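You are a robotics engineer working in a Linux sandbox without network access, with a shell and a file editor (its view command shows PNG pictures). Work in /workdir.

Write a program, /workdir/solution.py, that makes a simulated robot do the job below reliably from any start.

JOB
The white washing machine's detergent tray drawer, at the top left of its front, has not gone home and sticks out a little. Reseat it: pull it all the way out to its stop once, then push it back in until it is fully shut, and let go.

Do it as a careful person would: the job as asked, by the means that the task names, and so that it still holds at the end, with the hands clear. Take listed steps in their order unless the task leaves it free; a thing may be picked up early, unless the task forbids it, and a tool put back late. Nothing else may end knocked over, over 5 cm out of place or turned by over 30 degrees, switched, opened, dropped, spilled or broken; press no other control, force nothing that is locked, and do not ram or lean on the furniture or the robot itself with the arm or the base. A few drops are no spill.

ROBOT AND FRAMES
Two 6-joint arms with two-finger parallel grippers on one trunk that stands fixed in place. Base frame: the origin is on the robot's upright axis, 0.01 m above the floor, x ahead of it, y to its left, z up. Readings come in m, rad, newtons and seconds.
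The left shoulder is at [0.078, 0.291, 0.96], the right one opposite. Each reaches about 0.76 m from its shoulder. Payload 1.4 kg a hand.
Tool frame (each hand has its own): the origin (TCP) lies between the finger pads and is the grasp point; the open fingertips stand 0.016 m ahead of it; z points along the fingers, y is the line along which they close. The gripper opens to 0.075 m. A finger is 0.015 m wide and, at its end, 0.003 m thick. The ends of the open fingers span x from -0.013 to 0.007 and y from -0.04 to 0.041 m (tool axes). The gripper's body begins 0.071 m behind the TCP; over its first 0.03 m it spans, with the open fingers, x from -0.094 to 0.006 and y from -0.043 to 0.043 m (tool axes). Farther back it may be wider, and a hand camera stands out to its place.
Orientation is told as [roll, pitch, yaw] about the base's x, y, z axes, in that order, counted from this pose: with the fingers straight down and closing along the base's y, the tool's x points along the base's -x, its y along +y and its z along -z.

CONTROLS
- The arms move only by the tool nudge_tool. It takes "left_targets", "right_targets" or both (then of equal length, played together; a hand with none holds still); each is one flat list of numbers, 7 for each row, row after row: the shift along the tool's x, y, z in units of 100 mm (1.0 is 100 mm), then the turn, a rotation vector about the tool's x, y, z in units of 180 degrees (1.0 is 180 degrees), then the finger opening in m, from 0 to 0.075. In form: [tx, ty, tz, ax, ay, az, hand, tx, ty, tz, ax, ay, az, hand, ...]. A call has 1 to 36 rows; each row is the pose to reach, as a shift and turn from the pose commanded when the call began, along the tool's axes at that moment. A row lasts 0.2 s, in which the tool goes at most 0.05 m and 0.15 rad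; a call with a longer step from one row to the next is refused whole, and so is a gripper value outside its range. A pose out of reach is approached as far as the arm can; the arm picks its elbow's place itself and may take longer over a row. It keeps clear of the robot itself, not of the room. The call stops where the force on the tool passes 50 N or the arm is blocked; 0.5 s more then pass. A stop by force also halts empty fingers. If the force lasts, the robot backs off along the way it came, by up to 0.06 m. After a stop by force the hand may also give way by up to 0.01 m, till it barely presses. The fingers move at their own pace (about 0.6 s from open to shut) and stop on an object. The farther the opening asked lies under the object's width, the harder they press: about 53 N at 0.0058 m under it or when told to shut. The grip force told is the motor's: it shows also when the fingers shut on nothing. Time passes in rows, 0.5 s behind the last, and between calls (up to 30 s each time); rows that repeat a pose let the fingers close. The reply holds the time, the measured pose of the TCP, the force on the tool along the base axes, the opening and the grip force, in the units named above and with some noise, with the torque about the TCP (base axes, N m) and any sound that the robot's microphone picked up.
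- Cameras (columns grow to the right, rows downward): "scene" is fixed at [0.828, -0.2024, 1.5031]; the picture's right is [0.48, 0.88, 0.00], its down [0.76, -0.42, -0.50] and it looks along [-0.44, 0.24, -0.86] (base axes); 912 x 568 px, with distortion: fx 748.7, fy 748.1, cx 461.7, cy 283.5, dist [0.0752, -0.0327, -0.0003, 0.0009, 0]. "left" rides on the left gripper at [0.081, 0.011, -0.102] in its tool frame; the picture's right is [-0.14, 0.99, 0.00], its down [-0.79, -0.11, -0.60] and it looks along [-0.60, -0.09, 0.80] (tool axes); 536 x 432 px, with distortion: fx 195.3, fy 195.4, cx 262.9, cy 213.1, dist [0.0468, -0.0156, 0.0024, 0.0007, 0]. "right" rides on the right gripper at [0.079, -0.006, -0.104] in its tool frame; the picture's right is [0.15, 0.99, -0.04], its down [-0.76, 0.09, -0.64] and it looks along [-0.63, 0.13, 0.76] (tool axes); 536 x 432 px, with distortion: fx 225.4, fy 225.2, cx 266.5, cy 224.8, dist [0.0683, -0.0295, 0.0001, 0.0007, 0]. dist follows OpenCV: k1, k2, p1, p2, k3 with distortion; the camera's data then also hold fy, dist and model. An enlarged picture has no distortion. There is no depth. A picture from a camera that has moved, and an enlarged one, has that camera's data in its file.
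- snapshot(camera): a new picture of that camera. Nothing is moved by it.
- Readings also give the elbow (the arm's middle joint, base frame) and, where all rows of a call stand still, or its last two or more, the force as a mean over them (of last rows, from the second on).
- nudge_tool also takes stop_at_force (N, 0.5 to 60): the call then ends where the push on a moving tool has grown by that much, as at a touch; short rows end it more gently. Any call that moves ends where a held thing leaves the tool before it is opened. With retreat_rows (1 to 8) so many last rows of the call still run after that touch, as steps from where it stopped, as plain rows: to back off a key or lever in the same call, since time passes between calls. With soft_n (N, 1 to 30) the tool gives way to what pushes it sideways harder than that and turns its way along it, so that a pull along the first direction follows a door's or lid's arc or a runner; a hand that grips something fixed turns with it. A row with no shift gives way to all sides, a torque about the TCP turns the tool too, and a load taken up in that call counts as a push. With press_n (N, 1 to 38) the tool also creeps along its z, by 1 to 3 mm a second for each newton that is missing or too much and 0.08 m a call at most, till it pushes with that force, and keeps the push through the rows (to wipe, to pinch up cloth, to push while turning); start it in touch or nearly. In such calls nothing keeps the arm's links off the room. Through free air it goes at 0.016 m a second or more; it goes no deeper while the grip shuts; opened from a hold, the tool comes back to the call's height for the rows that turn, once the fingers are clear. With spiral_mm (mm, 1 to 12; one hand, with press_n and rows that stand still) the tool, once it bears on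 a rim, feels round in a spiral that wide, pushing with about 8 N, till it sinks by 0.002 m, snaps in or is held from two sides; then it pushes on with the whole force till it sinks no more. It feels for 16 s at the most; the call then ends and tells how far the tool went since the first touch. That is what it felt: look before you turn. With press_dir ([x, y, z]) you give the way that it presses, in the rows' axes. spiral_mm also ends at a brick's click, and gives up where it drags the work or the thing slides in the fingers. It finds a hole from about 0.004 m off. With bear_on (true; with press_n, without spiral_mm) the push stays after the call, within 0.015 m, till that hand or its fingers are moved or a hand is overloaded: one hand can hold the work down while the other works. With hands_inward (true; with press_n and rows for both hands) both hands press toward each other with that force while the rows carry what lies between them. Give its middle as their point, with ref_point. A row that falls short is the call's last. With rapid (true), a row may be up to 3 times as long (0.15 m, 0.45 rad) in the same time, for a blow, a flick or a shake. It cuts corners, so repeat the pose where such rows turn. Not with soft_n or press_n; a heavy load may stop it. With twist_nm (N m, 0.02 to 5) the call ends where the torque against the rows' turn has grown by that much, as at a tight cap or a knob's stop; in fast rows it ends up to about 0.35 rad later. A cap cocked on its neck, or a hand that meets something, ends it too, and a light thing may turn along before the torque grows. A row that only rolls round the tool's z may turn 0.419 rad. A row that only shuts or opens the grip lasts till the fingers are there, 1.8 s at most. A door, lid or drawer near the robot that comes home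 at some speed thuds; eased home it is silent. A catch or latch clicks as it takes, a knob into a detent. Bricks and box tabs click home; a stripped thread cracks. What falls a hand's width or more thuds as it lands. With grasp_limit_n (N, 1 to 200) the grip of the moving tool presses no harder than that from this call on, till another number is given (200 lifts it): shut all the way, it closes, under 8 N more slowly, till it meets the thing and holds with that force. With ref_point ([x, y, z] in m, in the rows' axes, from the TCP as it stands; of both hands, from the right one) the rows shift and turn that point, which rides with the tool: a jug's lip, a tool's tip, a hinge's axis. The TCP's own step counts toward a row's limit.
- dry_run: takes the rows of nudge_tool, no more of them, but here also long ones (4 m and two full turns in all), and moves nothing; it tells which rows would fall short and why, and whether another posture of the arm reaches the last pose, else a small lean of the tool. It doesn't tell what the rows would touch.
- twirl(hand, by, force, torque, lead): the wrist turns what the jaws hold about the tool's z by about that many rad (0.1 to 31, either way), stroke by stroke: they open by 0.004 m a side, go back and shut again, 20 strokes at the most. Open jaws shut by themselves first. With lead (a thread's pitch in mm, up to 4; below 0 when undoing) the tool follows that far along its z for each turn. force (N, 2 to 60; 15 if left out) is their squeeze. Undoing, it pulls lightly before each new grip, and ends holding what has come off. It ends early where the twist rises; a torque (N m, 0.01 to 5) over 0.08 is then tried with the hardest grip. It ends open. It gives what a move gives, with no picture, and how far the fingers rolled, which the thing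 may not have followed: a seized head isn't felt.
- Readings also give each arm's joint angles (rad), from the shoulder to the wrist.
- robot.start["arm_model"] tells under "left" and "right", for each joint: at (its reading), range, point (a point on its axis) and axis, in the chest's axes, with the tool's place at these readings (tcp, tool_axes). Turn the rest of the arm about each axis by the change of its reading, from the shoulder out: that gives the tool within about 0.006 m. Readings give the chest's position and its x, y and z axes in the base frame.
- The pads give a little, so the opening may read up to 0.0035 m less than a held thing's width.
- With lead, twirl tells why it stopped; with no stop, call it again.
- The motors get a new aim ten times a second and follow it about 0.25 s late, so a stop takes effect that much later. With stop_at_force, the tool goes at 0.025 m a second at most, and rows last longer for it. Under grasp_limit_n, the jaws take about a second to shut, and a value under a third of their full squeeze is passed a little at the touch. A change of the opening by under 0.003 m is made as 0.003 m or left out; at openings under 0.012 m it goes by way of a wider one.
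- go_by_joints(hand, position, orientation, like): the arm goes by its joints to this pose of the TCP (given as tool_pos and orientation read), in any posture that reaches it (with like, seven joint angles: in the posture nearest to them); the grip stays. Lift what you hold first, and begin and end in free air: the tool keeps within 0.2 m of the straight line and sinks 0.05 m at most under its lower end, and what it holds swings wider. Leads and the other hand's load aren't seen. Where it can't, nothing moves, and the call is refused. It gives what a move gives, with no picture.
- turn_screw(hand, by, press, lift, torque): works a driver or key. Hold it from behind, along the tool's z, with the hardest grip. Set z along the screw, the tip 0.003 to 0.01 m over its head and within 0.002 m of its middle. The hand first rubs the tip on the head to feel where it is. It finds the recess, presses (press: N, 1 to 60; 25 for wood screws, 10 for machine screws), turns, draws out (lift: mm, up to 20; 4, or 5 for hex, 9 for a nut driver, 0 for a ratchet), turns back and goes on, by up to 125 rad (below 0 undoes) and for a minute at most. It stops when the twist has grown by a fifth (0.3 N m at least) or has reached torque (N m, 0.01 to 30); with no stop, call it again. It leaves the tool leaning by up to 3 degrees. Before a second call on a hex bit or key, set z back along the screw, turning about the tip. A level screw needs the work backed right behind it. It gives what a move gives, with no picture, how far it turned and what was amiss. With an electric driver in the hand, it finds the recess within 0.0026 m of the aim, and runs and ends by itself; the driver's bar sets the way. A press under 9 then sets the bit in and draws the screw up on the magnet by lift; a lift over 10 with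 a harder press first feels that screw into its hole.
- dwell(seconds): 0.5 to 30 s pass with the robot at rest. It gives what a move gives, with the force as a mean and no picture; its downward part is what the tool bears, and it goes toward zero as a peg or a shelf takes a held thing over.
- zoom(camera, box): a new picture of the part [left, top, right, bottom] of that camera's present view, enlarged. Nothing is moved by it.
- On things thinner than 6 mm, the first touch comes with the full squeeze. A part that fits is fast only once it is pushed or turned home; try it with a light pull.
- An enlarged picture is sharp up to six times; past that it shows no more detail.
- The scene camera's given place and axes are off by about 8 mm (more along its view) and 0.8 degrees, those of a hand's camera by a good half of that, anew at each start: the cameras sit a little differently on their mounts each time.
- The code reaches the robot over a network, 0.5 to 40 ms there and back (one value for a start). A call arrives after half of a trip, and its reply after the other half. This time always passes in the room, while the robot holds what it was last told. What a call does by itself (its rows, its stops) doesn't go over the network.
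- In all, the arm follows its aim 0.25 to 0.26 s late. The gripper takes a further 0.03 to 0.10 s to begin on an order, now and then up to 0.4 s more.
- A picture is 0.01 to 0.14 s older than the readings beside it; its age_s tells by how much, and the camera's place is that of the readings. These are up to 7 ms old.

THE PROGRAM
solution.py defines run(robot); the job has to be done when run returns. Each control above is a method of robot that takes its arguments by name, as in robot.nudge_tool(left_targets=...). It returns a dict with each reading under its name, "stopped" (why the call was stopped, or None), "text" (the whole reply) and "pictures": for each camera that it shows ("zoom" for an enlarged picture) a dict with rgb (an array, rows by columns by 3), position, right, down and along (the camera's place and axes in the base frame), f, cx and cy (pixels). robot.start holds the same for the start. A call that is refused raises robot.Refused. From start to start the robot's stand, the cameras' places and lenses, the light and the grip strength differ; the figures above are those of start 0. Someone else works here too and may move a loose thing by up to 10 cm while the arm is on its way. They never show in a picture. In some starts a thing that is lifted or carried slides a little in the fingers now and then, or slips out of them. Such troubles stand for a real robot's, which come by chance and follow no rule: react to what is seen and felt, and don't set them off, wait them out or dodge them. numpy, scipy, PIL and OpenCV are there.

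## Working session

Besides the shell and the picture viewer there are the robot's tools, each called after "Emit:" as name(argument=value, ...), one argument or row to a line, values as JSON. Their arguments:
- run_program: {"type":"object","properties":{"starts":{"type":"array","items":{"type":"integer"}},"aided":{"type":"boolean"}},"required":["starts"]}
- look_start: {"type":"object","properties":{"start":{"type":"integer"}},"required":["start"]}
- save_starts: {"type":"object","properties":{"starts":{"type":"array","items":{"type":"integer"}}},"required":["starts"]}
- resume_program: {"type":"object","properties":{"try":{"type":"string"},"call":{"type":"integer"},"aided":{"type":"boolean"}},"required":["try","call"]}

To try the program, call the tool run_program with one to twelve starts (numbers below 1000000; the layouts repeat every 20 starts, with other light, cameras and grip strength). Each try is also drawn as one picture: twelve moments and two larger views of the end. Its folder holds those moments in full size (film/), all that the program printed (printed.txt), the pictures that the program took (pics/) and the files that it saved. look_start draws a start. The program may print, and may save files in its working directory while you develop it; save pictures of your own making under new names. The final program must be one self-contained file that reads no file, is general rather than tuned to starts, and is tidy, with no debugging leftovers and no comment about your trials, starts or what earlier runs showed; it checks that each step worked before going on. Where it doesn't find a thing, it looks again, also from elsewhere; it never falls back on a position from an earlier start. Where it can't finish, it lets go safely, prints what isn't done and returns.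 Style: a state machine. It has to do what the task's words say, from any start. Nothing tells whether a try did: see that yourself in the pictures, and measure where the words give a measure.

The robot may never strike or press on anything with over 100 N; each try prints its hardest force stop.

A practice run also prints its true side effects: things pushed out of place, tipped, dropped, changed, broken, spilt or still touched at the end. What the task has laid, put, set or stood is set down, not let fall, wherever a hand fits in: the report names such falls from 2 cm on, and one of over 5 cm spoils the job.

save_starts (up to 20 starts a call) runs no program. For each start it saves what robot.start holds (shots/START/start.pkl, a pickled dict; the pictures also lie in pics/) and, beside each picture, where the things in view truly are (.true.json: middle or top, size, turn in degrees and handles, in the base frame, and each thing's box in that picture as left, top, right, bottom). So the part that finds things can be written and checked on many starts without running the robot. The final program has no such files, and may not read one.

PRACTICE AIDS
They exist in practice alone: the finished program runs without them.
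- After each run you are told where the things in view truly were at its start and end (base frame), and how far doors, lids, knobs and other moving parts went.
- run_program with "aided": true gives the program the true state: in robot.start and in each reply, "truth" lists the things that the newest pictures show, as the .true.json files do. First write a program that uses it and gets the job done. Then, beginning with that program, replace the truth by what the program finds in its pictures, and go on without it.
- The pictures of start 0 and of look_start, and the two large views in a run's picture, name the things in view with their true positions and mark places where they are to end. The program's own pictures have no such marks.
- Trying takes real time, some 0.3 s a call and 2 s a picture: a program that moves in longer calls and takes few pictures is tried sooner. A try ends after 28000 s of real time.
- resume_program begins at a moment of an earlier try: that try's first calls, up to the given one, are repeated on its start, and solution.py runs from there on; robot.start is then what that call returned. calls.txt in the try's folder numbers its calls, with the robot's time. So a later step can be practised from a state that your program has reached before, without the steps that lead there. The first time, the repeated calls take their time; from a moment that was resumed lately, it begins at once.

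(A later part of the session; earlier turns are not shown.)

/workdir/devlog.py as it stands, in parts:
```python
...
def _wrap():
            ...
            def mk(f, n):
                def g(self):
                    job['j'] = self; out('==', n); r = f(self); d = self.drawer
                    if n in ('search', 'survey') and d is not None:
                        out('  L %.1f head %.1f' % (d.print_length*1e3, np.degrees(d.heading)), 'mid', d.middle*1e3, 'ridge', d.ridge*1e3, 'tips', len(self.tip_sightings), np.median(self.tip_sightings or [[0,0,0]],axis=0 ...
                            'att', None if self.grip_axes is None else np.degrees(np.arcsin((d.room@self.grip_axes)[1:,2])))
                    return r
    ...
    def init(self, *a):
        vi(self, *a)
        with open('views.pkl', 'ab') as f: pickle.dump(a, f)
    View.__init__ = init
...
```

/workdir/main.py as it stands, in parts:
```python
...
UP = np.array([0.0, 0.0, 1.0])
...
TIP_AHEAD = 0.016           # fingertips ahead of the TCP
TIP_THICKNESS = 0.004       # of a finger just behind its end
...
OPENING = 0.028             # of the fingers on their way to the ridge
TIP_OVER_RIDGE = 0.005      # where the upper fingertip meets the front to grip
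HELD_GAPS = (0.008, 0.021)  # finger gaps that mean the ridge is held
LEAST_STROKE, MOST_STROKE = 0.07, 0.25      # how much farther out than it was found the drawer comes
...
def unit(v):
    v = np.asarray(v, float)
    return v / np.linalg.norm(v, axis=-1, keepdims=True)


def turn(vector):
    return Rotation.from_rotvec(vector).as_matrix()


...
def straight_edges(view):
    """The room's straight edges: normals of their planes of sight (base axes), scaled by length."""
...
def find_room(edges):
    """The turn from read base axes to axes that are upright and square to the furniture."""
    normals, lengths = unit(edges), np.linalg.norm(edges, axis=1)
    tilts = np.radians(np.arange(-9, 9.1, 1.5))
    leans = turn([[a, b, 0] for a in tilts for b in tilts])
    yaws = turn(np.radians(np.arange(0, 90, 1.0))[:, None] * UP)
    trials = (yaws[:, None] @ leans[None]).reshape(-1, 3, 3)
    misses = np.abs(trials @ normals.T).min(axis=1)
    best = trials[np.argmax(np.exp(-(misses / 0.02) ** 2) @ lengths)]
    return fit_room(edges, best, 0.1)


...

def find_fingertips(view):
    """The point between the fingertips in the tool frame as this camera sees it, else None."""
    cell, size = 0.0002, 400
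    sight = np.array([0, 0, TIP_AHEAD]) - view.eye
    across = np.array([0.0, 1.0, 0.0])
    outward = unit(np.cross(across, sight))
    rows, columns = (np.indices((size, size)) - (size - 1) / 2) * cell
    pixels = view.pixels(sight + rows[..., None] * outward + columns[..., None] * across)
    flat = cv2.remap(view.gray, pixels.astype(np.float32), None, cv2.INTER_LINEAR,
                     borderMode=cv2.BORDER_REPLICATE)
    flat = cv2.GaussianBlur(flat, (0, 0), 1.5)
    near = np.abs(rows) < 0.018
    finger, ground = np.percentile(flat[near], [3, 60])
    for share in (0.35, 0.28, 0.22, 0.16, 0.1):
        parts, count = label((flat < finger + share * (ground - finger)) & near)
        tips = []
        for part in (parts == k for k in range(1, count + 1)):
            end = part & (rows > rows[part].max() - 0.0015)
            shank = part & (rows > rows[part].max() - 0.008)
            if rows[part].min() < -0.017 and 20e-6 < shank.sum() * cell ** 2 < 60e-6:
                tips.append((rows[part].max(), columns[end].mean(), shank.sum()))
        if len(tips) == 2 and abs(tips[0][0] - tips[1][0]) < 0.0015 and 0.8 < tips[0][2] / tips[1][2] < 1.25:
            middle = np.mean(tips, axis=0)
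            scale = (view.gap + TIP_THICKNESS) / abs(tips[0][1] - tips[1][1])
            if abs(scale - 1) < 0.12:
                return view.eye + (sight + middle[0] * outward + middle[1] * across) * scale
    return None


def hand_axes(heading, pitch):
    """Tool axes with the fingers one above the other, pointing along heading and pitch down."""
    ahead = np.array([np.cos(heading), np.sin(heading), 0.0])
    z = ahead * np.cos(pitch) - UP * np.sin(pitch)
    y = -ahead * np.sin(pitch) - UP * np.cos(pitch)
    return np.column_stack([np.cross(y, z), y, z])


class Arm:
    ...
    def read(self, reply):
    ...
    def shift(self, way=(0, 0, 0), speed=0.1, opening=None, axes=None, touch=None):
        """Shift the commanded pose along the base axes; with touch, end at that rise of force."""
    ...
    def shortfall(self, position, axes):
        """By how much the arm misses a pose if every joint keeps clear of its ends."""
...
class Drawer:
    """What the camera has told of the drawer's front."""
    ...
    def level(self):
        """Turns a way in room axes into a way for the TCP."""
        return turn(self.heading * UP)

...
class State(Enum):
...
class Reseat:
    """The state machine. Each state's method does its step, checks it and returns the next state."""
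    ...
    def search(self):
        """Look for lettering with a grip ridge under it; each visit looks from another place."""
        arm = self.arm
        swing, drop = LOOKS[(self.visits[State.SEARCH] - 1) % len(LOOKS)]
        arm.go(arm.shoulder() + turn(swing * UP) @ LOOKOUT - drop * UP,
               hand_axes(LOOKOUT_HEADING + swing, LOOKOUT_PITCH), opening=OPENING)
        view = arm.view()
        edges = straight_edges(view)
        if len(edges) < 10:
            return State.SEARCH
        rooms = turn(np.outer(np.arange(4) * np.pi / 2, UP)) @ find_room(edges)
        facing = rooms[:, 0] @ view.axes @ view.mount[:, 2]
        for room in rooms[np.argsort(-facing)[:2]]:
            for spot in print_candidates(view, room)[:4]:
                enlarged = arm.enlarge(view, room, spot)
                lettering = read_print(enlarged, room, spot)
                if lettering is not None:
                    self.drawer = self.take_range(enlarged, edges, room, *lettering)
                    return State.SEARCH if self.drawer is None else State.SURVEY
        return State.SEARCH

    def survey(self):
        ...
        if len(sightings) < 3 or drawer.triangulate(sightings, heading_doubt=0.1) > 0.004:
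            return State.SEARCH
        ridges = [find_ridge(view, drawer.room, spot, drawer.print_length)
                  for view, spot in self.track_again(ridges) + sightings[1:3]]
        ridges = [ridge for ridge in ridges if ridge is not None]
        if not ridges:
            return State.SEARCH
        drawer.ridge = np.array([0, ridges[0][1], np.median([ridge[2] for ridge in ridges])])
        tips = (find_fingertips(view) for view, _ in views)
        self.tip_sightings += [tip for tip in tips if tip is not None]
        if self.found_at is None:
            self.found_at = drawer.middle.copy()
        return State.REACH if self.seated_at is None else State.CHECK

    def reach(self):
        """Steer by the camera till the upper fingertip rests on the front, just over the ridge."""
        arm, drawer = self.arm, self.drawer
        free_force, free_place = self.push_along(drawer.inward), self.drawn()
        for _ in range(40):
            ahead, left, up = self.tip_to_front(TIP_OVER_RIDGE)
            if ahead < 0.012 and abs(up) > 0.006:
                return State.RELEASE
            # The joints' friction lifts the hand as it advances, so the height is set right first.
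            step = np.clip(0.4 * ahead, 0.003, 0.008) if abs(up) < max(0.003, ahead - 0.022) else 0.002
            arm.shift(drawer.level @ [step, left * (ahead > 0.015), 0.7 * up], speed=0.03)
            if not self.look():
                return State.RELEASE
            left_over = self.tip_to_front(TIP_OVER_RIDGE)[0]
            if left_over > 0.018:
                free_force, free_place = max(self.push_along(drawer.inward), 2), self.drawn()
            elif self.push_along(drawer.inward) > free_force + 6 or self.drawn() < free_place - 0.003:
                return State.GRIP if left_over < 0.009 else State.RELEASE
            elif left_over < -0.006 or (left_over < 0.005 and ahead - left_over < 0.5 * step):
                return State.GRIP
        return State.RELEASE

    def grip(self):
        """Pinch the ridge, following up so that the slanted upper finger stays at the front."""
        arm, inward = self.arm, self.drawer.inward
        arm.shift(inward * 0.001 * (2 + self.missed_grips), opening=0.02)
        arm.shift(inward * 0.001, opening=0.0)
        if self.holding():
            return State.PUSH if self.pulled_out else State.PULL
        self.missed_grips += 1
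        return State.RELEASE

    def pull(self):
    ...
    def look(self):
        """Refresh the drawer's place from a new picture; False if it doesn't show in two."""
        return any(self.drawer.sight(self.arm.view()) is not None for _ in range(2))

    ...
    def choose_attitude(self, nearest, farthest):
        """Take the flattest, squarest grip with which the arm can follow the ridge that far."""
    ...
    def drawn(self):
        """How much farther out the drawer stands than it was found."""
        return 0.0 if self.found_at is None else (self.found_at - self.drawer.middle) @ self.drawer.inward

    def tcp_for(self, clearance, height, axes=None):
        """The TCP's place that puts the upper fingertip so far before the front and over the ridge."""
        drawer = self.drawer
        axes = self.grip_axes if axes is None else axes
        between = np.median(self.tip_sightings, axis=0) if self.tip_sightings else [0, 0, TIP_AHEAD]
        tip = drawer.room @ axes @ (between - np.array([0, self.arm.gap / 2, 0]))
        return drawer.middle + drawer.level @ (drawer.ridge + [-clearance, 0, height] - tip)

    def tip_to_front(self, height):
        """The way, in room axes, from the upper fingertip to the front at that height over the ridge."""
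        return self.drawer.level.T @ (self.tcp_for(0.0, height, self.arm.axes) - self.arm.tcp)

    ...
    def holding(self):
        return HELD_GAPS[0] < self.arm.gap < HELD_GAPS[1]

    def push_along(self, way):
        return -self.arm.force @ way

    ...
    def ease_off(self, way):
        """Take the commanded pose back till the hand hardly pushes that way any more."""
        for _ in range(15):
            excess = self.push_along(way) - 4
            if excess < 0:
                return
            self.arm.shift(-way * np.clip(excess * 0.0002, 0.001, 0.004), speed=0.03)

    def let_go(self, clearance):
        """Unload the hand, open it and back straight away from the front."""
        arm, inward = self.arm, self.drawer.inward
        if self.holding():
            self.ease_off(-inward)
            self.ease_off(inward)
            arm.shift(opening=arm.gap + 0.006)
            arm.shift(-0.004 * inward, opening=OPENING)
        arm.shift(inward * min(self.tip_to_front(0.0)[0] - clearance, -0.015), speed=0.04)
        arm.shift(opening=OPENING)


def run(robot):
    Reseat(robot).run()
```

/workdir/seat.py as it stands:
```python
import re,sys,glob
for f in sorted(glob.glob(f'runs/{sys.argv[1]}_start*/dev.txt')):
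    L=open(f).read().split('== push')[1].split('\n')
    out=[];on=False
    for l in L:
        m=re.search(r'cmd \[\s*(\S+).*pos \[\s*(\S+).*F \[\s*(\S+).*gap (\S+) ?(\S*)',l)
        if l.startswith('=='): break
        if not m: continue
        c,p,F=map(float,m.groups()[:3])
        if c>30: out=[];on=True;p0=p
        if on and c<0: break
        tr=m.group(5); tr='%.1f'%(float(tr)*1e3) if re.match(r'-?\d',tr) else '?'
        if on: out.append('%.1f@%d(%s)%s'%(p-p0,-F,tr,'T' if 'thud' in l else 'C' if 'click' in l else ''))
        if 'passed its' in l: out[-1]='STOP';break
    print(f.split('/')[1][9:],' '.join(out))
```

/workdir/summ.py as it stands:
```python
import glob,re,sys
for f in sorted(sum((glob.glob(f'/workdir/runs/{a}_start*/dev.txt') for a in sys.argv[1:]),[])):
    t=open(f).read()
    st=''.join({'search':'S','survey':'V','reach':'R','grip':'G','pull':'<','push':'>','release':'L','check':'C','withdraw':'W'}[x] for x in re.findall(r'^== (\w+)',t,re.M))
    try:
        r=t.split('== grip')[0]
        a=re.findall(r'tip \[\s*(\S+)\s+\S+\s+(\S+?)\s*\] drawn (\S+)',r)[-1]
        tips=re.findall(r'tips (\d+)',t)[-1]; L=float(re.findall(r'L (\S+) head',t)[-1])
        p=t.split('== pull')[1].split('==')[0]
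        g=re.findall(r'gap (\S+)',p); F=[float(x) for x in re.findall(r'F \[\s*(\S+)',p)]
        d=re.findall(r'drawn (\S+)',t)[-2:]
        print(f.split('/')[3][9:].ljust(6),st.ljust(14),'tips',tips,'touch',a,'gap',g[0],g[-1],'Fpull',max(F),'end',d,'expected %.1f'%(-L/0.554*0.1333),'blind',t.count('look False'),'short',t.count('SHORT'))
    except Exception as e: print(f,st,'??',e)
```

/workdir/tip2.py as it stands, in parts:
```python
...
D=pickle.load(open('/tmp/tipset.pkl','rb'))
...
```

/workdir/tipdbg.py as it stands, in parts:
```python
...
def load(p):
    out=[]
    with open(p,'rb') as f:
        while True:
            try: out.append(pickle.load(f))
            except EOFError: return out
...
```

```bash
cd /workdir && sed -n 470,486p main.py && python3 - <<'E'
s=open('main.py').read()
def rep(a,b):
    global s
    assert s.count(a)==1,(s.count(a),a)
    s=s.replace(a,b)
i=s.index('def find_fingertips'); j=s.index('def hand_axes')
s=s[:i]+'''def find_fingertips(views):
    """The point between the fingertips in the tool frame as the camera sees it, else None.
    The views are blended: the fingers stay in place in them, while the room blurs."""
    view, cell, shape = views[-1], 0.0002, (220, 400)
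    sight = np.array([0, 0, TIP_AHEAD]) - view.eye
    across = np.array([0.0, 1.0, 0.0])
    outward = unit(np.cross(across, sight))
    rows, columns = ((index - index.mean()) * cell for index in np.indices(shape))
    pixels = view.pixels(sight + rows[..., None] * outward + columns[..., None] * across)
    blend = np.exp(np.mean([np.log1p(other.gray) for other in views], axis=0))
    flat = cv2.remap(blend, pixels.astype(np.float32), None, cv2.INTER_LINEAR, borderMode=cv2.BORDER_REPLICATE)
    flat = cv2.GaussianBlur(flat, (0, 0), 1.5)
    finger, ground = np.percentile(flat, [3, 60])
    points = []
    for share in (0.5, 0.42, 0.35, 0.28, 0.22, 0.15):
        parts, count = label(flat < finger + share * (ground - finger))
        tips = []
        for part in (parts == k for k in range(1, count + 1)):
            end = rows[part].max()
            if part[0].any() and 15e-6 < (part & (rows > end - 0.008)).sum() * cell ** 2 < 65e-6:
                tips.append((end, columns[part & (rows > end - 0.0015)].mean()))
        if len(tips) == 2:
            (lead, span), (out, side) = np.abs(np.subtract(*tips)), np.mean(tips, axis=0)
            size = span / (view.gap + TIP_THICKNESS)
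            if lead < 0.002 and abs(size - 1) < 0.15:
                points.append(view.eye + (sight + out * outward + side * across) / size)
    return np.median(points, axis=0) if points else None


'''+s[j:]
rep('''        tips = (find_fingertips(view) for view, _ in views)
        self.tip_sightings += [tip for tip in tips if tip is not None]
''','''        near_views = [view for view, _ in views]
        tips = [find_fingertips(near_views), find_fingertips(self.far_views + near_views)]
        tips = [tip for tip in tips if tip is not None]
        if not tips:
            return State.SEARCH
        self.fingertips = tips[0]
''')
rep('''        view = arm.view()
        edges = straight_edges(view)
        if len(edges) < 10:''','''        view = arm.view()
        self.far_views.append(view)
        edges = straight_edges(view)
        if len(edges) < 10:''')
rep('''        between = np.median(self.tip_sightings, axis=0) if self.tip_sightings else [0, 0, TIP_AHEAD]
        tip = drawer.room @ axes @ (between - np.array([0, self.arm.gap / 2, 0]))
''','''        tip = drawer.room @ axes @ (self.fingertips - [0, self.arm.gap / 2, 0])
''')
i=s.index('        free_force, free_place = self.push_along(drawer.inward), self.drawn()'); j=s.index('    def grip(self)')
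s=s[:i]+'''        free_force, free_place = JOINT_FRICTION, self.drawn()
        for _ in range(30):
            ahead, left, up = self.tip_to_front(self.aim)
            if ahead < 0.012 and abs(up) > 0.006:
                break
            # The joints' friction lifts the hand as it advances, so the height is set right first.
            step = np.clip(0.4 * ahead, 0.003, 0.008) if abs(up) < max(0.003, ahead - 0.022) else 0.002
            arm.shift(drawer.level @ [step, left * (ahead > 0.015), 0.7 * up], speed=0.03)
            if arm.stopped or not self.look():
                break
            left_over = self.tip_to_front(self.aim)[0]
            held_up = ahead - left_over < 0.5 * step
            if left_over > 0.018 and not held_up:
                free_force, free_place = max(self.push_along(drawer.inward), 2), self.drawn()
            elif self.push_along(drawer.inward) > free_force + 6 or self.drawn() < free_place - 0.003:
                if left_over < 0.009:
                    return State.GRIP
                self.aim += 0.003       # so early a touch is on the ridge's face
                break
            elif left_over < -0.006 or (left_over < 0.005 and held_up):
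                return State.GRIP
        return State.RELEASE

'''+s[j:]
rep('''        self.missed_grips += 1
''','''        self.missed_grips += 1
        self.aim -= 0.002
''')
rep('''        if self.holding():
            self.ease_off(-inward)
            self.ease_off(inward)
''','''        self.ease_off(inward)
        if self.holding():
            self.ease_off(-inward)
''')
rep('''        arm.shift(opening=OPENING)


def run''','''        arm.shift(opening=OPENING, axes=self.grip_axes)


def run''')
rep('''"""Unload the hand, open it and back straight away from the front."""''','''"""Unload the hand, open it, back straight away from the front and set the hand straight again."""''')
import re
s,n=re.subn(r'        self\.tip_sightings = \[\].*\n','''        self.far_views = []
        self.fingertips = np.array([0, 0, TIP_AHEAD])
        self.aim = TIP_OVER_RIDGE
''',s); assert n==1
rep('''    trials = (yaws[:, None] @ leans[None]).reshape(-1, 3, 3)
    misses = np.abs(trials @ normals.T).min(axis=1)
    best = trials[''','''    guesses = (yaws[:, None] @ leans[None]).reshape(-1, 3, 3)
    misses = np.abs(guesses @ normals.T).min(axis=1)
    best = guesses[''')
open('main.py','w').write(s)
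d=open('devlog.py').read()
d=d.replace("'tips', len(self.tip_sightings), np.median(self.tip_sightings or [[0,0,0]],axis=0)*1e3","'tips', 1, self.fingertips*1e3")
d=d.replace("""        with open('views.pkl', 'ab') as f: pickle.dump(a, f)""","""        pics.append(0)
        if len(pics) < 26:
            with open('views.pkl', 'ab') as f: pickle.dump(a, f)""")
open('devlog.py','w').write(d)
E
grep -n tip_sightings main.py; cat > tip4.py <<'E'
from tip2 import *
import time
bad=0;dev=[]
for s,V in D.items():
    k=3 if s=='91442' else 2
    t=time.time(); a=find_fingertips(V[k:k+4]); t=time.time()-t; b=find_fingertips(V[:k-1]+V[k:k+4]); one=[find_fingertips([v]) is not None for v in V]
    if a is None or b is None: print(s,a,b); bad+=1
    else: dev.append(np.r_[(a-b)*1e3,np.mean(one),t])
print(bad,np.abs(dev).max(0),np.min(dev,0))
E
python3 tip4.py; cat faults.py
```

```text
    def __init__(self, robot):
        self.robot = robot
        self.arm = Arm(robot)
        self.visits = dict.fromkeys(State, 0)
        self.drawer = None
        self.grip_axes = None
        self.tip_sightings = []
        self.found_at = None        # the lettering's place before the drawer was touched
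        self.slipped_at = None      # how far out the drawer stood when it last pulled free of the grip
        self.seated_at = None       # and when it had just been pressed home
        self.sliding_force = 6.0
        self.missed_grips = 0
        self.pulled_out = False
        self.shut = False

    def run(self):
0 [0.3 0.1 0.5 1.  0. ] [-0.3 -0.  -0.1  0.6  0. ]


# ---- development: injected faults ----
def _faults():
    done = set()
    def once(k):
        if k in done: return False
        done.add(k); print('INJECT', k); return True
    grip, pull, stroke, release = Reseat.grip, Reseat.slide, Reseat.stroke, Reseat.release
    def g(self):
        if once('miss'): self.arm.shift(-0.022 * self.drawer.inward)
        return grip(self)
    def p(self, way):
        r = pull(self, way)
        if not self.pulled_out and once('lost at stop'): return Feel.LOST
        return r
    def s(self, way, touch):
        r = stroke(self, way, touch)
        if self.pulled_out and once('lost pushing'):
            self.arm.shift(opening=0.024); self.arm.shift(-0.02 * self.drawer.inward); self.arm.shift(opening=0.0); return True
        return r
    def rl(self):
        r = release(self)
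        if 'lost pushing' in done and once('blind'): return State.SEARCH
        return r
    Reseat.grip, Reseat.slide, Reseat.stroke, Reseat.release = g, p, s, rl
_faults()
```

```bash
cd /workdir && ls shots | head -3; cat > cover.py <<'E'
import pickle,numpy as np,itertools
from main import *
from multiprocessing import Pool
class R: start=pickle.load(open('shots/0/start.pkl','rb'))
def one(a):
    x,y,z,h=a; j=Reseat(R); room=turn(-np.radians(h)*UP); d=j.drawer=Drawer(room,None)
    d.middle=np.array([x,y,z])+d.level@[-0.05,0.01,0.03]; d.ridge=np.array([0,0,-0.058])
    j.choose_attitude(-0.16,0.04); ridge=d.middle+d.level@d.ridge-TIP_AHEAD*d.inward
    sh=[j.arm.shortfall(ridge+k*d.inward,j.grip_axes)*1e3 for k in(-0.16,-0.145,0.022,0.04)]
    return a,np.degrees(np.arcsin((room@j.grip_axes)[1:,2])).round(),np.round(sh)
if __name__=='__main__':
    G=list(itertools.product((0.53,0.57,0.65,0.75,0.79),(-0.12,0,0.1),(0.71,0.85),(38,50)))
    for a,att,sh in Pool(4).map(one,G): print(a,att,sh if sh.max()>1 else '')
E
OMP_NUM_THREADS=1 python3 cover.py
```

```text
0
1
10
(0.53, -0.12, 0.71, 38) [ -0. -32.] [38. 33.  0.  0.]
(0.53, -0.12, 0.71, 50) [-14. -32.] [26. 22.  0.  0.]
(0.53, -0.12, 0.85, 38) [ -0. -32.] [39. 31.  0.  0.]
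(0.53, -0.12, 0.85, 50) [ -8. -17.] [18. 12.  0.  0.]
(0.53, 0, 0.71, 38) [-14. -32.] [20. 14.  0.  0.]
(0.53, 0, 0.71, 50) [  7. -32.] [17. 10.  0.  0.]
(0.53, 0, 0.85, 38) [-14. -29.] 
(0.53, 0, 0.85, 50) [  7. -23.] 
(0.53, 0.1, 0.71, 38) [-14. -26.] 
(0.53, 0.1, 0.71, 50) [-14. -32.] [5. 0. 0. 0.]
(0.53, 0.1, 0.85, 38) [  0. -23.] 
(0.53, 0.1, 0.85, 50) [ -0. -23.] 
(0.57, -0.12, 0.71, 38) [ -0. -32.] [21. 17.  0.  0.]
(0.57, -0.12, 0.71, 50) [-14. -32.] [8. 6. 0. 0.]
(0.57, -0.12, 0.85, 38) [  8. -20.] [9. 1. 0. 0.]
(0.57, -0.12, 0.85, 50) [ -8. -17.] 
(0.57, 0, 0.71, 38) [-14. -32.] [12.  6.  0.  0.]
(0.57, 0, 0.71, 50) [  0. -32.] [2. 0. 0. 0.]
(0.57, 0, 0.85, 38) [  0. -26.] 
(0.57, 0, 0.85, 50) [  8. -17.] 
(0.57, 0.1, 0.71, 38) [ -0. -32.] 
(0.57, 0.1, 0.71, 50) [  0. -32.] 
(0.57, 0.1, 0.85, 38) [  0. -20.] 
(0.57, 0.1, 0.85, 50) [  0. -20.] 
(0.65, -0.12, 0.71, 38) [ -0. -29.] 
(0.65, -0.12, 0.71, 50) [ -8. -20.] 
(0.65, -0.12, 0.85, 38) [  8. -14.] 
(0.65, -0.12, 0.85, 50) [ -8. -14.] 
(0.65, 0, 0.71, 38) [ -0. -29.] 
(0.65, 0, 0.71, 50) [  8. -17.] 
(0.65, 0, 0.85, 38) [  0. -20.] 
(0.65, 0, 0.85, 50) [  0. -14.] 
(0.65, 0.1, 0.71, 38) [  0. -23.] 
(0.65, 0.1, 0.71, 50) [  0. -20.] 
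(0.65, 0.1, 0.85, 38) [ -0. -14.] 
(0.65, 0.1, 0.85, 50) [  0. -14.] 
(0.75, -0.12, 0.71, 38) [ -0. -17.] 
(0.75, -0.12, 0.71, 50) [  0. -14.] 
(0.75, -0.12, 0.85, 38) [ -0. -14.] 
(0.75, -0.12, 0.85, 50) [  0. -14.] 
(0.75, 0, 0.71, 38) [ -0. -17.] 
(0.75, 0, 0.71, 50) [ -0. -17.] 
(0.75, 0, 0.85, 38) [ -0. -14.] 
(0.75, 0, 0.85, 50) [  0. -14.] 
(0.75, 0.1, 0.71, 38) [  8. -17.] [ 0.  0. 22. 39.]
(0.75, 0.1, 0.71, 50) [ -0. -17.] [ 0.  0. 23. 39.]
(0.75, 0.1, 0.85, 38) [  8. -14.] [0. 0. 0. 2.]
(0.75, 0.1, 0.85, 50) [  0. -14.] [0. 0. 0. 2.]
(0.79, -0.12, 0.71, 38) [ -0. -14.] 
(0.79, -0.12, 0.71, 50) [-16. -14.] 
(0.79, -0.12, 0.85, 38) [ -0. -14.] 
(0.79, -0.12, 0.85, 50) [  0. -14.] 
(0.79, 0, 0.71, 38) [ -0. -17.] [ 0.  0. 15. 31.]
(0.79, 0, 0.71, 50) [ -8. -17.] [ 0.  0. 17. 31.]
(0.79, 0, 0.85, 38) [ -0. -14.] 
(0.79, 0, 0.85, 50) [  0. -14.] 
(0.79, 0.1, 0.71, 38) [  8. -17.] [ 0.  0. 55. 71.]
(0.79, 0.1, 0.71, 50) [  0. -20.] [ 0.  0. 55. 71.]
(0.79, 0.1, 0.85, 38) [ -0. -14.] [ 0.  0. 19. 37.]
(0.79, 0.1, 0.85, 50) [  0. -14.] [ 0.  0. 20. 36.]
```

```bash
cd /workdir && python3 - <<'E'
s=open('main.py').read()
a='''HELD_GAPS = (0.008, 0.021)'''
s=s.replace(a,'''JOINT_FRICTION = 12.0       # the force that may be read with the hand in free air
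'''+a,1)
s=s.replace('''        self.aim = TIP_OVER_RIDGE
''','''        self.aim = TIP_OVER_RIDGE   # mended by what a failed approach has felt
''')
open('main.py','w').write(s)
E
python3 -m pyflakes main.py 2>&1 | head; cat main.py devlog.py > solution.py
```

```text
python3.13: No module named pyflakes
```

Emit:
run_program(
  starts=[91442,33302,77122,508882,12343,45677,98761,234568,345679,456710,567815,678919],
  aided=true,
)

```text
start 91442: the program ran to its end; ended at 132 s after 79 calls; force stops 0; side effects: none; picture: runs/022_start91442/film.png
truly, at the start (base frame, m): detergent drawer middle [0.57, 0.067, 0.823], slid to 0.0212 (shut 0.0, open 0.159); steel mixing bowl middle [0.58, 0.26, 0.994], turned -106.0 degrees; washing machine programme dial middle [0.71, -0.147, 0.829], turned to 0.0 degrees (shut 0.0, open 300.0); dish brush middle [0.568, 0.51, 0.959], turned -123.0 degrees; right sink cupboard door middle [0.341, 0.364, 0.501], turned to 0.0 degrees (shut 0.0, open 88.0)
truly, at the end (base frame, m): detergent drawer middle [0.586, 0.081, 0.823], slid to 0.0001 (shut 0.0, open 0.159); steel mixing bowl middle [0.58, 0.26, 0.994], turned -106.0 degrees; washing machine programme dial middle [0.71, -0.147, 0.829], turned to 0.0 degrees (shut 0.0, open 300.0); dish brush middle [0.568, 0.51, 0.959], turned -123.0 degrees; right sink cupboard door middle [0.341, 0.364, 0.501], turned to 0.0 degrees (shut 0.0, open 88.0)
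truly, parts that move: detergent drawer slides from 0 (shut) to 159 (open) mm: 21.2 at the start, -0 to 158.9 on the way, 0.1 at the end; washing machine programme dial turns from 0 (shut) to 300 (open) degrees: 0 at the start, 0 to 0 on the way, 0 at the end; right sink cupboard door turns from 0 (shut) to 88 (open) degrees: 0 at the start, 0 to 0 on the way, 0 at the end; washing machine power key slides from 0 (shut) to 3 (open) mm: -0 at the start, -0 to -0 on the way, -0 at the end
The drawer met its stop after 0.143 m.
The drawer is home, 0.021 m deeper than it was found.
Done: the drawer was pulled out to its stop and is shut.

start 33302: the program ran to its end; ended at 138 s after 84 calls; force stops 0; side effects: none; picture: runs/022_start33302/film.png
truly, at the start (base frame, m): detergent drawer middle [0.57, 0.067, 0.823], slid to 0.0212 (shut 0.0, open 0.159); dish brush middle [0.568, 0.51, 0.959], turned -123.0 degrees; steel mixing bowl middle [0.58, 0.26, 0.994], turned -106.0 degrees
truly, at the end (base frame, m): detergent drawer middle [0.586, 0.081, 0.823], slid to 0.0 (shut 0.0, open 0.159); dish brush middle [0.568, 0.51, 0.959], turned -123.0 degrees; washing machine programme dial middle [0.71, -0.147, 0.829], turned to 0.0 degrees (shut 0.0, open 300.0); steel mixing bowl middle [0.58, 0.26, 0.994], turned -106.0 degrees
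truly, parts that move: detergent drawer slides from 0 (shut) to 159 (open) mm: 21.2 at the start, 0 to 158.9 on the way, 0 at the end; washing machine programme dial turns from 0 (shut) to 300 (open) degrees: 0 at the start, 0 to 0 on the way, 0 at the end; washing machine power key slides from 0 (shut) to 3 (open) mm: -0 at the start, -0 to -0 on the way, -0 at the end
The drawer met its stop after 0.144 m.
The drawer is home, 0.021 m deeper than it was found.
Done: the drawer was pulled out to its stop and is shut.

start 77122: the program ran to its end; ended at 141 s after 86 calls; force stops 0; side effects: none; picture: runs/022_start77122/film.png
truly, at the start (base frame, m): detergent drawer middle [0.57, 0.067, 0.823], slid to 0.0212 (shut 0.0, open 0.159); dish brush middle [0.568, 0.51, 0.959], turned -123.0 degrees; steel mixing bowl middle [0.58, 0.26, 0.994], turned -106.0 degrees
truly, at the end (base frame, m): detergent drawer middle [0.586, 0.081, 0.823], slid to 0.0 (shut 0.0, open 0.159); dish brush middle [0.568, 0.51, 0.959], turned -123.0 degrees; washing machine programme dial middle [0.71, -0.147, 0.829], turned to 0.0 degrees (shut 0.0, open 300.0); steel mixing bowl middle [0.58, 0.26, 0.994], turned -106.0 degrees
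truly, parts that move: detergent drawer slides from 0 (shut) to 159 (open) mm: 21.2 at the start, -0 to 158.9 on the way, 0 at the end; washing machine programme dial turns from 0 (shut) to 300 (open) degrees: 0 at the start, 0 to 0 on the way, 0 at the end
The drawer met its stop after 0.144 m.
The drawer is home, 0.021 m deeper than it was found.
Done: the drawer was pulled out to its stop and is shut.

start 508882: the program ran to its end; ended at 139 s after 85 calls; force stops 0; side effects: none; picture: runs/022_start508882/film.png
truly, at the start (base frame, m): detergent drawer middle [0.57, 0.067, 0.823], slid to 0.0212 (shut 0.0, open 0.159); dish brush middle [0.568, 0.51, 0.959], turned -123.0 degrees; steel mixing bowl middle [0.58, 0.26, 0.994], turned -106.0 degrees; washing machine programme dial middle [0.71, -0.147, 0.829], turned to 0.0 degrees (shut 0.0, open 300.0)
truly, at the end (base frame, m): detergent drawer middle [0.586, 0.081, 0.823], slid to 0.0 (shut 0.0, open 0.159); dish brush middle [0.568, 0.51, 0.959], turned -123.0 degrees; washing machine programme dial middle [0.71, -0.147, 0.829], turned to 0.0 degrees (shut 0.0, open 300.0); steel mixing bowl middle [0.58, 0.26, 0.994], turned -106.0 degrees
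truly, parts that move: detergent drawer slides from 0 (shut) to 159 (open) mm: 21.2 at the start, -0 to 158.9 on the way, 0 at the end; washing machine programme dial turns from 0 (shut) to 300 (open) degrees: 0 at the start, 0 to 0 on the way, 0 at the end
The drawer met its stop after 0.143 m.
The drawer is home, 0.021 m deeper than it was found.
Done: the drawer was pulled out to its stop and is shut.

start 12343: the program ran to its end; ended at 130 s after 76 calls; force stops 1, the hardest at 50 N; side effects: none; picture: runs/022_start12343/film.png
truly, at the start (base frame, m): detergent drawer middle [0.714, -0.006, 0.727], slid to 0.0188 (shut 0.0, open 0.141); dish brush middle [0.645, 0.335, 0.848], turned -148.0 degrees
truly, at the end (base frame, m): detergent drawer middle [0.726, 0.008, 0.727], slid to 0.0 (shut 0.0, open 0.141); washing machine programme dial middle [0.86, -0.18, 0.732], turned to -0.0 degrees (shut 0.0, open 300.0); dish brush middle [0.645, 0.335, 0.848], turned -148.0 degrees; sponge middle [0.964, -0.078, 0.845]; steel mixing bowl middle [0.759, 0.228, 0.879], turned -102.0 degrees
truly, parts that move: detergent drawer slides from 0 (shut) to 141 (open) mm: 18.8 at the start, -0 to 141.3 on the way, 0 at the end; washing machine programme dial turns from 0 (shut) to 300 (open) degrees: -0 at the start, -0 to -0 on the way, -0 at the end; right sink cupboard door turns from 0 (shut) to 88 (open) degrees: 0 at the start, 0 to 0 on the way, 0 at the end
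The drawer met its stop after 0.130 m.
The drawer is home, 0.018 m deeper than it was found.
Done: the drawer was pulled out to its stop and is shut.

start 45677: the program ran to its end; ended at 134 s after 81 calls; force stops 0; side effects: none; picture: runs/022_start45677/film.png
truly, at the start (base frame, m): detergent drawer middle [0.651, 0.015, 0.801], slid to 0.0207 (shut 0.0, open 0.155); dish brush middle [0.605, 0.382, 0.933], turned -114.0 degrees
truly, at the end (base frame, m): detergent drawer middle [0.665, 0.03, 0.801], slid to 0.0 (shut 0.0, open 0.155); washing machine programme dial middle [0.795, -0.188, 0.806], turned to 0.0 degrees (shut 0.0, open 300.0); dish brush middle [0.605, 0.382, 0.933], turned -114.0 degrees; steel mixing bowl middle [0.724, 0.225, 0.967], turned -92.0 degrees
truly, parts that move: detergent drawer slides from 0 (shut) to 155 (open) mm: 20.7 at the start, 0 to 154.9 on the way, 0 at the end; washing machine programme dial turns from 0 (shut) to 300 (open) degrees: 0 at the start, 0 to 0 on the way, 0 at the end
The drawer met its stop after 0.141 m.
The drawer is home, 0.020 m deeper than it was found.
Done: the drawer was pulled out to its stop and is shut.

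start 98761: the program ran to its end; ended at 137 s after 81 calls; force stops 1, the hardest at 50 N; side effects: none; picture: runs/022_start98761/film.png
truly, at the start (base frame, m): detergent drawer middle [0.714, -0.064, 0.733], slid to 0.019 (shut 0.0, open 0.143); dish brush middle [0.704, 0.347, 0.855], turned -124.0 degrees
truly, at the end (base frame, m): detergent drawer middle [0.728, -0.051, 0.733], slid to 0.0 (shut 0.0, open 0.143); washing machine programme dial middle [0.848, -0.25, 0.738], turned to -0.0 degrees (shut 0.0, open 300.0); steel mixing bowl middle [0.787, 0.121, 0.886], turned -128.0 degrees; sponge middle [0.969, -0.214, 0.851]; washing machine power key middle [0.957, -0.35, 0.713], slid to -0.0 (shut 0.0, open 0.003); dish brush middle [0.704, 0.347, 0.855], turned -124.0 degrees; washing machine start key middle [0.985, -0.378, 0.713], slid to -0.0 (shut 0.0, open 0.003)
truly, parts that move: detergent drawer slides from 0 (shut) to 143 (open) mm: 19 at the start, -0 to 142.6 on the way, 0 at the end; washing machine programme dial turns from 0 (shut) to 300 (open) degrees: -0 at the start, -0 to -0 on the way, -0 at the end; washing machine power key slides from 0 (shut) to 3 (open) mm: -0 at the start, -0 to -0 on the way, -0 at the end; washing machine start key slides from 0 (shut) to 3 (open) mm: -0 at the start, -0 to -0 on the way, -0 at the end; right sink cupboard door turns from 0 (shut) to 88 (open) degrees: 0 at the start, 0 to 0 on the way, 0 at the end
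The drawer met its stop after 0.131 m.
The drawer is home, 0.019 m deeper than it was found.
Done: the drawer was pulled out to its stop and is shut.

start 234568: the program ran to its end; ended at 132 s after 78 calls; force stops 0; side effects: none; picture: runs/022_start234568/film.png
truly, at the start (base frame, m): detergent drawer middle [0.682, -0.012, 0.809], slid to 0.0207 (shut 0.0, open 0.156); dish brush middle [0.662, 0.379, 0.942], turned -131.0 degrees
truly, at the end (base frame, m): detergent drawer middle [0.697, 0.003, 0.809], slid to 0.0001 (shut 0.0, open 0.156); washing machine programme dial middle [0.825, -0.217, 0.815], turned to 0.0 degrees (shut 0.0, open 300.0); dish brush middle [0.662, 0.379, 0.942], turned -131.0 degrees; washing machine power key middle [0.942, -0.328, 0.788], slid to -0.0 (shut 0.0, open 0.003)
truly, parts that move: detergent drawer slides from 0 (shut) to 156 (open) mm: 20.7 at the start, 0.1 to 155.5 on the way, 0.1 at the end; washing machine programme dial turns from 0 (shut) to 300 (open) degrees: 0 at the start, 0 to 0 on the way, 0 at the end; washing machine power key slides from 0 (shut) to 3 (open) mm: -0 at the start, -0 to -0 on the way, -0 at the end
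The drawer met its stop after 0.142 m.
The drawer is home, 0.020 m deeper than it was found.
Done: the drawer was pulled out to its stop and is shut.

start 345679: the program ran to its end; ended at 131 s after 78 calls; force stops 1, the hardest at 50 N; side effects: none; picture: runs/022_start345679/film.png
truly, at the start (base frame, m): detergent drawer middle [0.7, -0.013, 0.744], slid to 0.0193 (shut 0.0, open 0.145); steel mixing bowl middle [0.72, 0.142, 0.9], turned -127.0 degrees
truly, at the end (base frame, m): detergent drawer middle [0.713, 0.001, 0.744], slid to 0.0002 (shut 0.0, open 0.145); washing machine programme dial middle [0.839, -0.2, 0.749], turned to -0.0 degrees (shut 0.0, open 300.0); steel mixing bowl middle [0.72, 0.142, 0.9], turned -127.0 degrees
truly, parts that move: detergent drawer slides from 0 (shut) to 145 (open) mm: 19.3 at the start, -0 to 145 on the way, 0.2 at the end; washing machine programme dial turns from 0 (shut) to 300 (open) degrees: -0 at the start, -0 to -0 on the way, -0 at the end; right sink cupboard door turns from 0 (shut) to 88 (open) degrees: 0 at the start, 0 to 0 on the way, 0 at the end
The drawer met its stop after 0.132 m.
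The drawer is home, 0.019 m deeper than it was found.
Done: the drawer was pulled out to its stop and is shut.

start 456710: the program ran to its end; ended at 137 s after 80 calls; force stops 0; side effects: none; picture: runs/022_start456710/film.png
truly, at the start (base frame, m): detergent drawer middle [0.674, 0.032, 0.832], slid to 0.0214 (shut 0.0, open 0.161); dish brush middle [0.634, 0.503, 0.97], turned -118.0 degrees
truly, at the end (base frame, m): detergent drawer middle [0.688, 0.048, 0.832], slid to 0.0 (shut 0.0, open 0.161); washing machine programme dial middle [0.841, -0.165, 0.838], turned to 0.0 degrees (shut 0.0, open 300.0); dish brush middle [0.634, 0.503, 0.97], turned -118.0 degrees; sponge middle [0.951, -0.077, 0.966]; steel mixing bowl middle [0.709, 0.25, 1.005], turned -105.0 degrees
truly, parts that move: detergent drawer slides from 0 (shut) to 161 (open) mm: 21.4 at the start, -0 to 160.5 on the way, 0 at the end; washing machine programme dial turns from 0 (shut) to 300 (open) degrees: 0 at the start, 0 to 0 on the way, 0 at the end; washing machine power key slides from 0 (shut) to 3 (open) mm: -0 at the start, -0 to -0 on the way, -0 at the end
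The drawer met its stop after 0.146 m.
The drawer is home, 0.021 m deeper than it was found.
Done: the drawer was pulled out to its stop and is shut.

start 567815: the program ran to its end; ended at 142 s after 86 calls; force stops 0; side effects: none; picture: runs/022_start567815/film.png
truly, at the start (base frame, m): detergent drawer middle [0.684, -0.036, 0.741], slid to 0.0193 (shut 0.0, open 0.145); dish brush middle [0.639, 0.36, 0.864], turned -140.0 degrees; kitchen tap spout middle [0.652, 0.638, 1.151], turned to 0.0 degrees (shut 0.0, open 60.0); kitchen tap lever middle [0.742, 0.629, 0.917], turned to -0.0 degrees (shut 0.0, open 40.0); sugar jar middle [0.803, 0.416, 0.894], turned -56.0 degrees; sink plug middle [0.507, 0.875, 0.863], turned -134.0 degrees
truly, at the end (base frame, m): detergent drawer middle [0.698, -0.023, 0.741], slid to 0.0 (shut 0.0, open 0.145); dish brush middle [0.639, 0.36, 0.864], turned -140.0 degrees; kitchen tap spout middle [0.652, 0.638, 1.151], turned to 0.0 degrees (shut 0.0, open 60.0); kitchen tap lever middle [0.742, 0.629, 0.917], turned to -0.0 degrees (shut 0.0, open 40.0); steel mixing bowl middle [0.728, 0.184, 0.897], turned -136.0 degrees; sugar jar middle [0.803, 0.416, 0.894], turned -56.0 degrees; sink plug middle [0.507, 0.875, 0.863], turned -134.0 degrees; sponge middle [0.966, -0.111, 0.861]
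truly, parts that move: detergent drawer slides from 0 (shut) to 145 (open) mm: 19.3 at the start, -0 to 144.5 on the way, 0 at the end; kitchen tap spout turns from 0 (shut) to 60 (open) degrees: 0 at the start, 0 to 0 on the way, 0 at the end; kitchen tap lever turns from 0 (shut) to 40 (open) degrees: -0 at the start, -0 to -0 on the way, -0 at the end; right sink cupboard door turns from 0 (shut) to 88 (open) degrees: 0 at the start, 0 to 0 on the way, 0 at the end
The drawer met its stop after 0.134 m.
The drawer is home, 0.019 m deeper than it was found.
Done: the drawer was pulled out to its stop and is shut.

start 678919: the program ran to its end; ended at 136 s after 81 calls; force stops 0; side effects: none; picture: runs/022_start678919/film.png
truly, at the start (base frame, m): detergent drawer middle [0.7, -0.013, 0.744], slid to 0.0193 (shut 0.0, open 0.145); steel mixing bowl middle [0.72, 0.142, 0.9], turned -127.0 degrees; dish brush middle [0.724, 0.418, 0.868], turned -128.0 degrees
truly, at the end (base frame, m): detergent drawer middle [0.713, 0.001, 0.744], slid to 0.0 (shut 0.0, open 0.145); steel mixing bowl middle [0.72, 0.142, 0.9], turned -127.0 degrees; dish brush middle [0.724, 0.418, 0.868], turned -128.0 degrees
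truly, parts that move: detergent drawer slides from 0 (shut) to 145 (open) mm: 19.3 at the start, -0 to 145 on the way, 0 at the end; washing machine programme dial turns from 0 (shut) to 300 (open) degrees: -0 at the start, -0 to -0 on the way, -0 at the end; right sink cupboard door turns from 0 (shut) to 88 (open) degrees: 0 at the start, 0 to 0 on the way, 0 at the end
The drawer met its stop after 0.132 m.
The drawer is home, 0.019 m deeper than it was found.
Done: the drawer was pulled out to its stop and is shut.
```

```bash
cd /workdir && python3 summ.py 022; python3 seat.py 022 | cut -c1-220; cat > faults2.py <<'E'


# ---- development: injected aim error ----
def _faults2():
    sv = Reseat.survey
    def s(self):
        r = sv(self)
        off = -0.008 if self.drawer.middle[2] > 0.81 else 0.011
        if self.drawer.middle[1] < -0.07: off = -off * 1.1
        self.fingertips = self.fingertips + [0, off, 0]
        print('INJECT fingertip error', off)
        return r
    Reseat.survey = s
_faults2()
E
cat main.py faults2.py devlog.py > solution.py
```

```text
12343  SVRG<>LCW      tips 1 touch ('3.3', '0.3', '-1.2') gap 12.6 12.6 Fpull 14.5 end ['-19.6', '-18.3'] expected -19.1 blind 0 short 0
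234568 SVRG<>LCW      tips 1 touch ('0.4', '-0.1', '-0.0') gap 14.9 14.6 Fpull 14.9 end ['-20.4', '-20.1'] expected -20.7 blind 0 short 0
33302  SSVRG<>LCW     tips 1 touch ('-0.', '1.8', '-1.3') gap 15.6 15.6 Fpull 15.4 end ['-20.7', '-21.1'] expected -21.1 blind 0 short 0
345679 SVRG<>LCW      tips 1 touch ('1.9', '0.3', '-1.8') gap 13.1 13.1 Fpull 14.8 end ['-20.0', '-18.8'] expected -19.3 blind 0 short 0
456710 SVRG<>LCW      tips 1 touch ('0.7', '0.1', '-0.6') gap 14.8 14.4 Fpull 17.2 end ['-21.6', '-20.8'] expected -21.4 blind 0 short 0
45677  SVRG<>LCW      tips 1 touch ('1.2', '0.', '-2.0') gap 14.7 14.6 Fpull 14.8 end ['-20.5', '-20.1'] expected -20.6 blind 0 short 0
508882 SSVRG<>LCW     tips 1 touch ('0.6', '0.7', '-1.3') gap 15.5 15.4 Fpull 14.4 end ['-21.5', '-21.1'] expected -21.1 blind 0 short 0
567815 SVRG<>LCW      tips 1 touch ('1.1', '2.7', '-0.3') gap 13.8 13.7 Fpull 15.9 end ['-19.1', '-18.8'] expected -19.5 blind 0 short 0
678919 SVRG<>LCW      tips 1 touch ('2.8', '0.', '-0.4') gap 13.2 13.2 Fpull 15.2 end ['-20.1', '-19.0'] expected -19.4 blind 0 short 0
77122  SSVRG<>LCW     tips 1 touch ('0.', '2.2', '-1.8') gap 15.8 15.1 Fpull 15.6 end ['-21.5', '-20.8'] expected -21.1 blind 0 short 0
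91442  SSVRG<>LCW     tips 1 touch ('0.3', '-0.3', '-1.4') gap 15.6 15.3 Fpull 15.9 end ['-21.4', '-20.9'] expected -21.1 blind 0 short 0
98761  SVRG<>LCW      tips 1 touch ('2.', '-0.2', '-2.5') gap 13.1 13.1 Fpull 13.2 end ['-19.4', '-18.9'] expected -19.2 blind 0 short 0
12343 0.0@3(3.3) 0.3@6(3.4) 1.5@14(2.7) 3.2@17(1.2) 4.4@17(-0.0) 4.6@24(-0.0) 5.0@25(-0.0) 5.2@30(-0.0) 5.4@31(-0.0) 5.9@33(-0.0) STOP
234568 0.0@1(?)T 0.1@6(?) 0.3@14(?) 0.5@19(?) 0.5@22(?) 0.6@27(?)
33302 0.0@3(3.5) 0.1@9(3.5) 0.5@14(3.2) 1.1@18(2.8) 1.7@23(2.4) 1.9@25(2.2) 2.2@27(2.0) 3.4@26(0.7)T
345679 0.0@1(-0.0) 0.3@7(-0.0) 1.0@18(-0.0) 1.3@24(-0.0) 1.4@25(-0.0) 1.4@26(-0.0) 1.8@32(-0.0) 1.9@32(-0.0) 1.9@32(-0.0) 2.2@34(-0.0) STOP
456710 0.0@-1(1.1)T 0.2@4(1.2) 0.6@10(0.9) 1.8@14(-0.0) 2.1@20(-0.0) 2.3@26(-0.0)
45677 0.0@0(0.0) 0.3@5(0.0) 0.5@12(-0.0) 0.9@20(-0.0) 1.0@25(-0.0) 1.2@28(-0.0) 1.4@31(-0.0)
508882 0.0@1(2.3) 0.1@9(2.4) 0.6@12(1.8) 2.2@15(-0.0) 2.5@18(-0.0) 2.8@22(-0.0) 3.0@27(-0.0) 3.0@29(-0.0) 3.1@31(-0.0)
567815 0.0@1(3.6) 0.0@5(3.6) 0.3@11(3.3) 1.1@16(2.8) 1.7@20(2.1) 2.9@20(1.0) 4.2@26(-0.0) 4.2@26(-0.0) 4.2@29(-0.0) 4.2@30(-0.0) 4.3@32(-0.0) 4.4@35(-0.0)
678919 0.0@1(3.7) 0.4@8(3.7) 0.7@11(3.4) 2.5@20(2.4) 3.1@22(2.0) 3.3@22(1.6) 4.9@22(0.4) 5.6@27(-0.0) 5.5@30(-0.0) 5.7@31(-0.0) 5.8@33(-0.0) 6.0@35(-0.0)
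77122 0.0@1(3.2) 0.0@7(3.3) 0.4@11(3.0) 1.1@16(2.4) 2.4@19(1.1) 3.9@20(-0.0) 3.9@24(-0.0) 4.0@25(-0.0) 3.6@29(-0.0)
91442 0.0@1(-0.0)T 0.1@9(-0.0) 0.2@13(-0.0) 0.4@17(-0.0) 0.7@25(-0.0)
98761 0.0@1(3.6) 0.3@5(3.6) 1.5@14(3.2) 1.9@18(2.8) 2.2@21(2.5) 2.6@23(2.2) 2.9@26(2.0) 4.5@25(0.4) 5.1@28(-0.0) 5.1@28(-0.0) 5.2@30(-0.0) 5.3@32(-0.0) 5.5@34(-0.0) STOP
```

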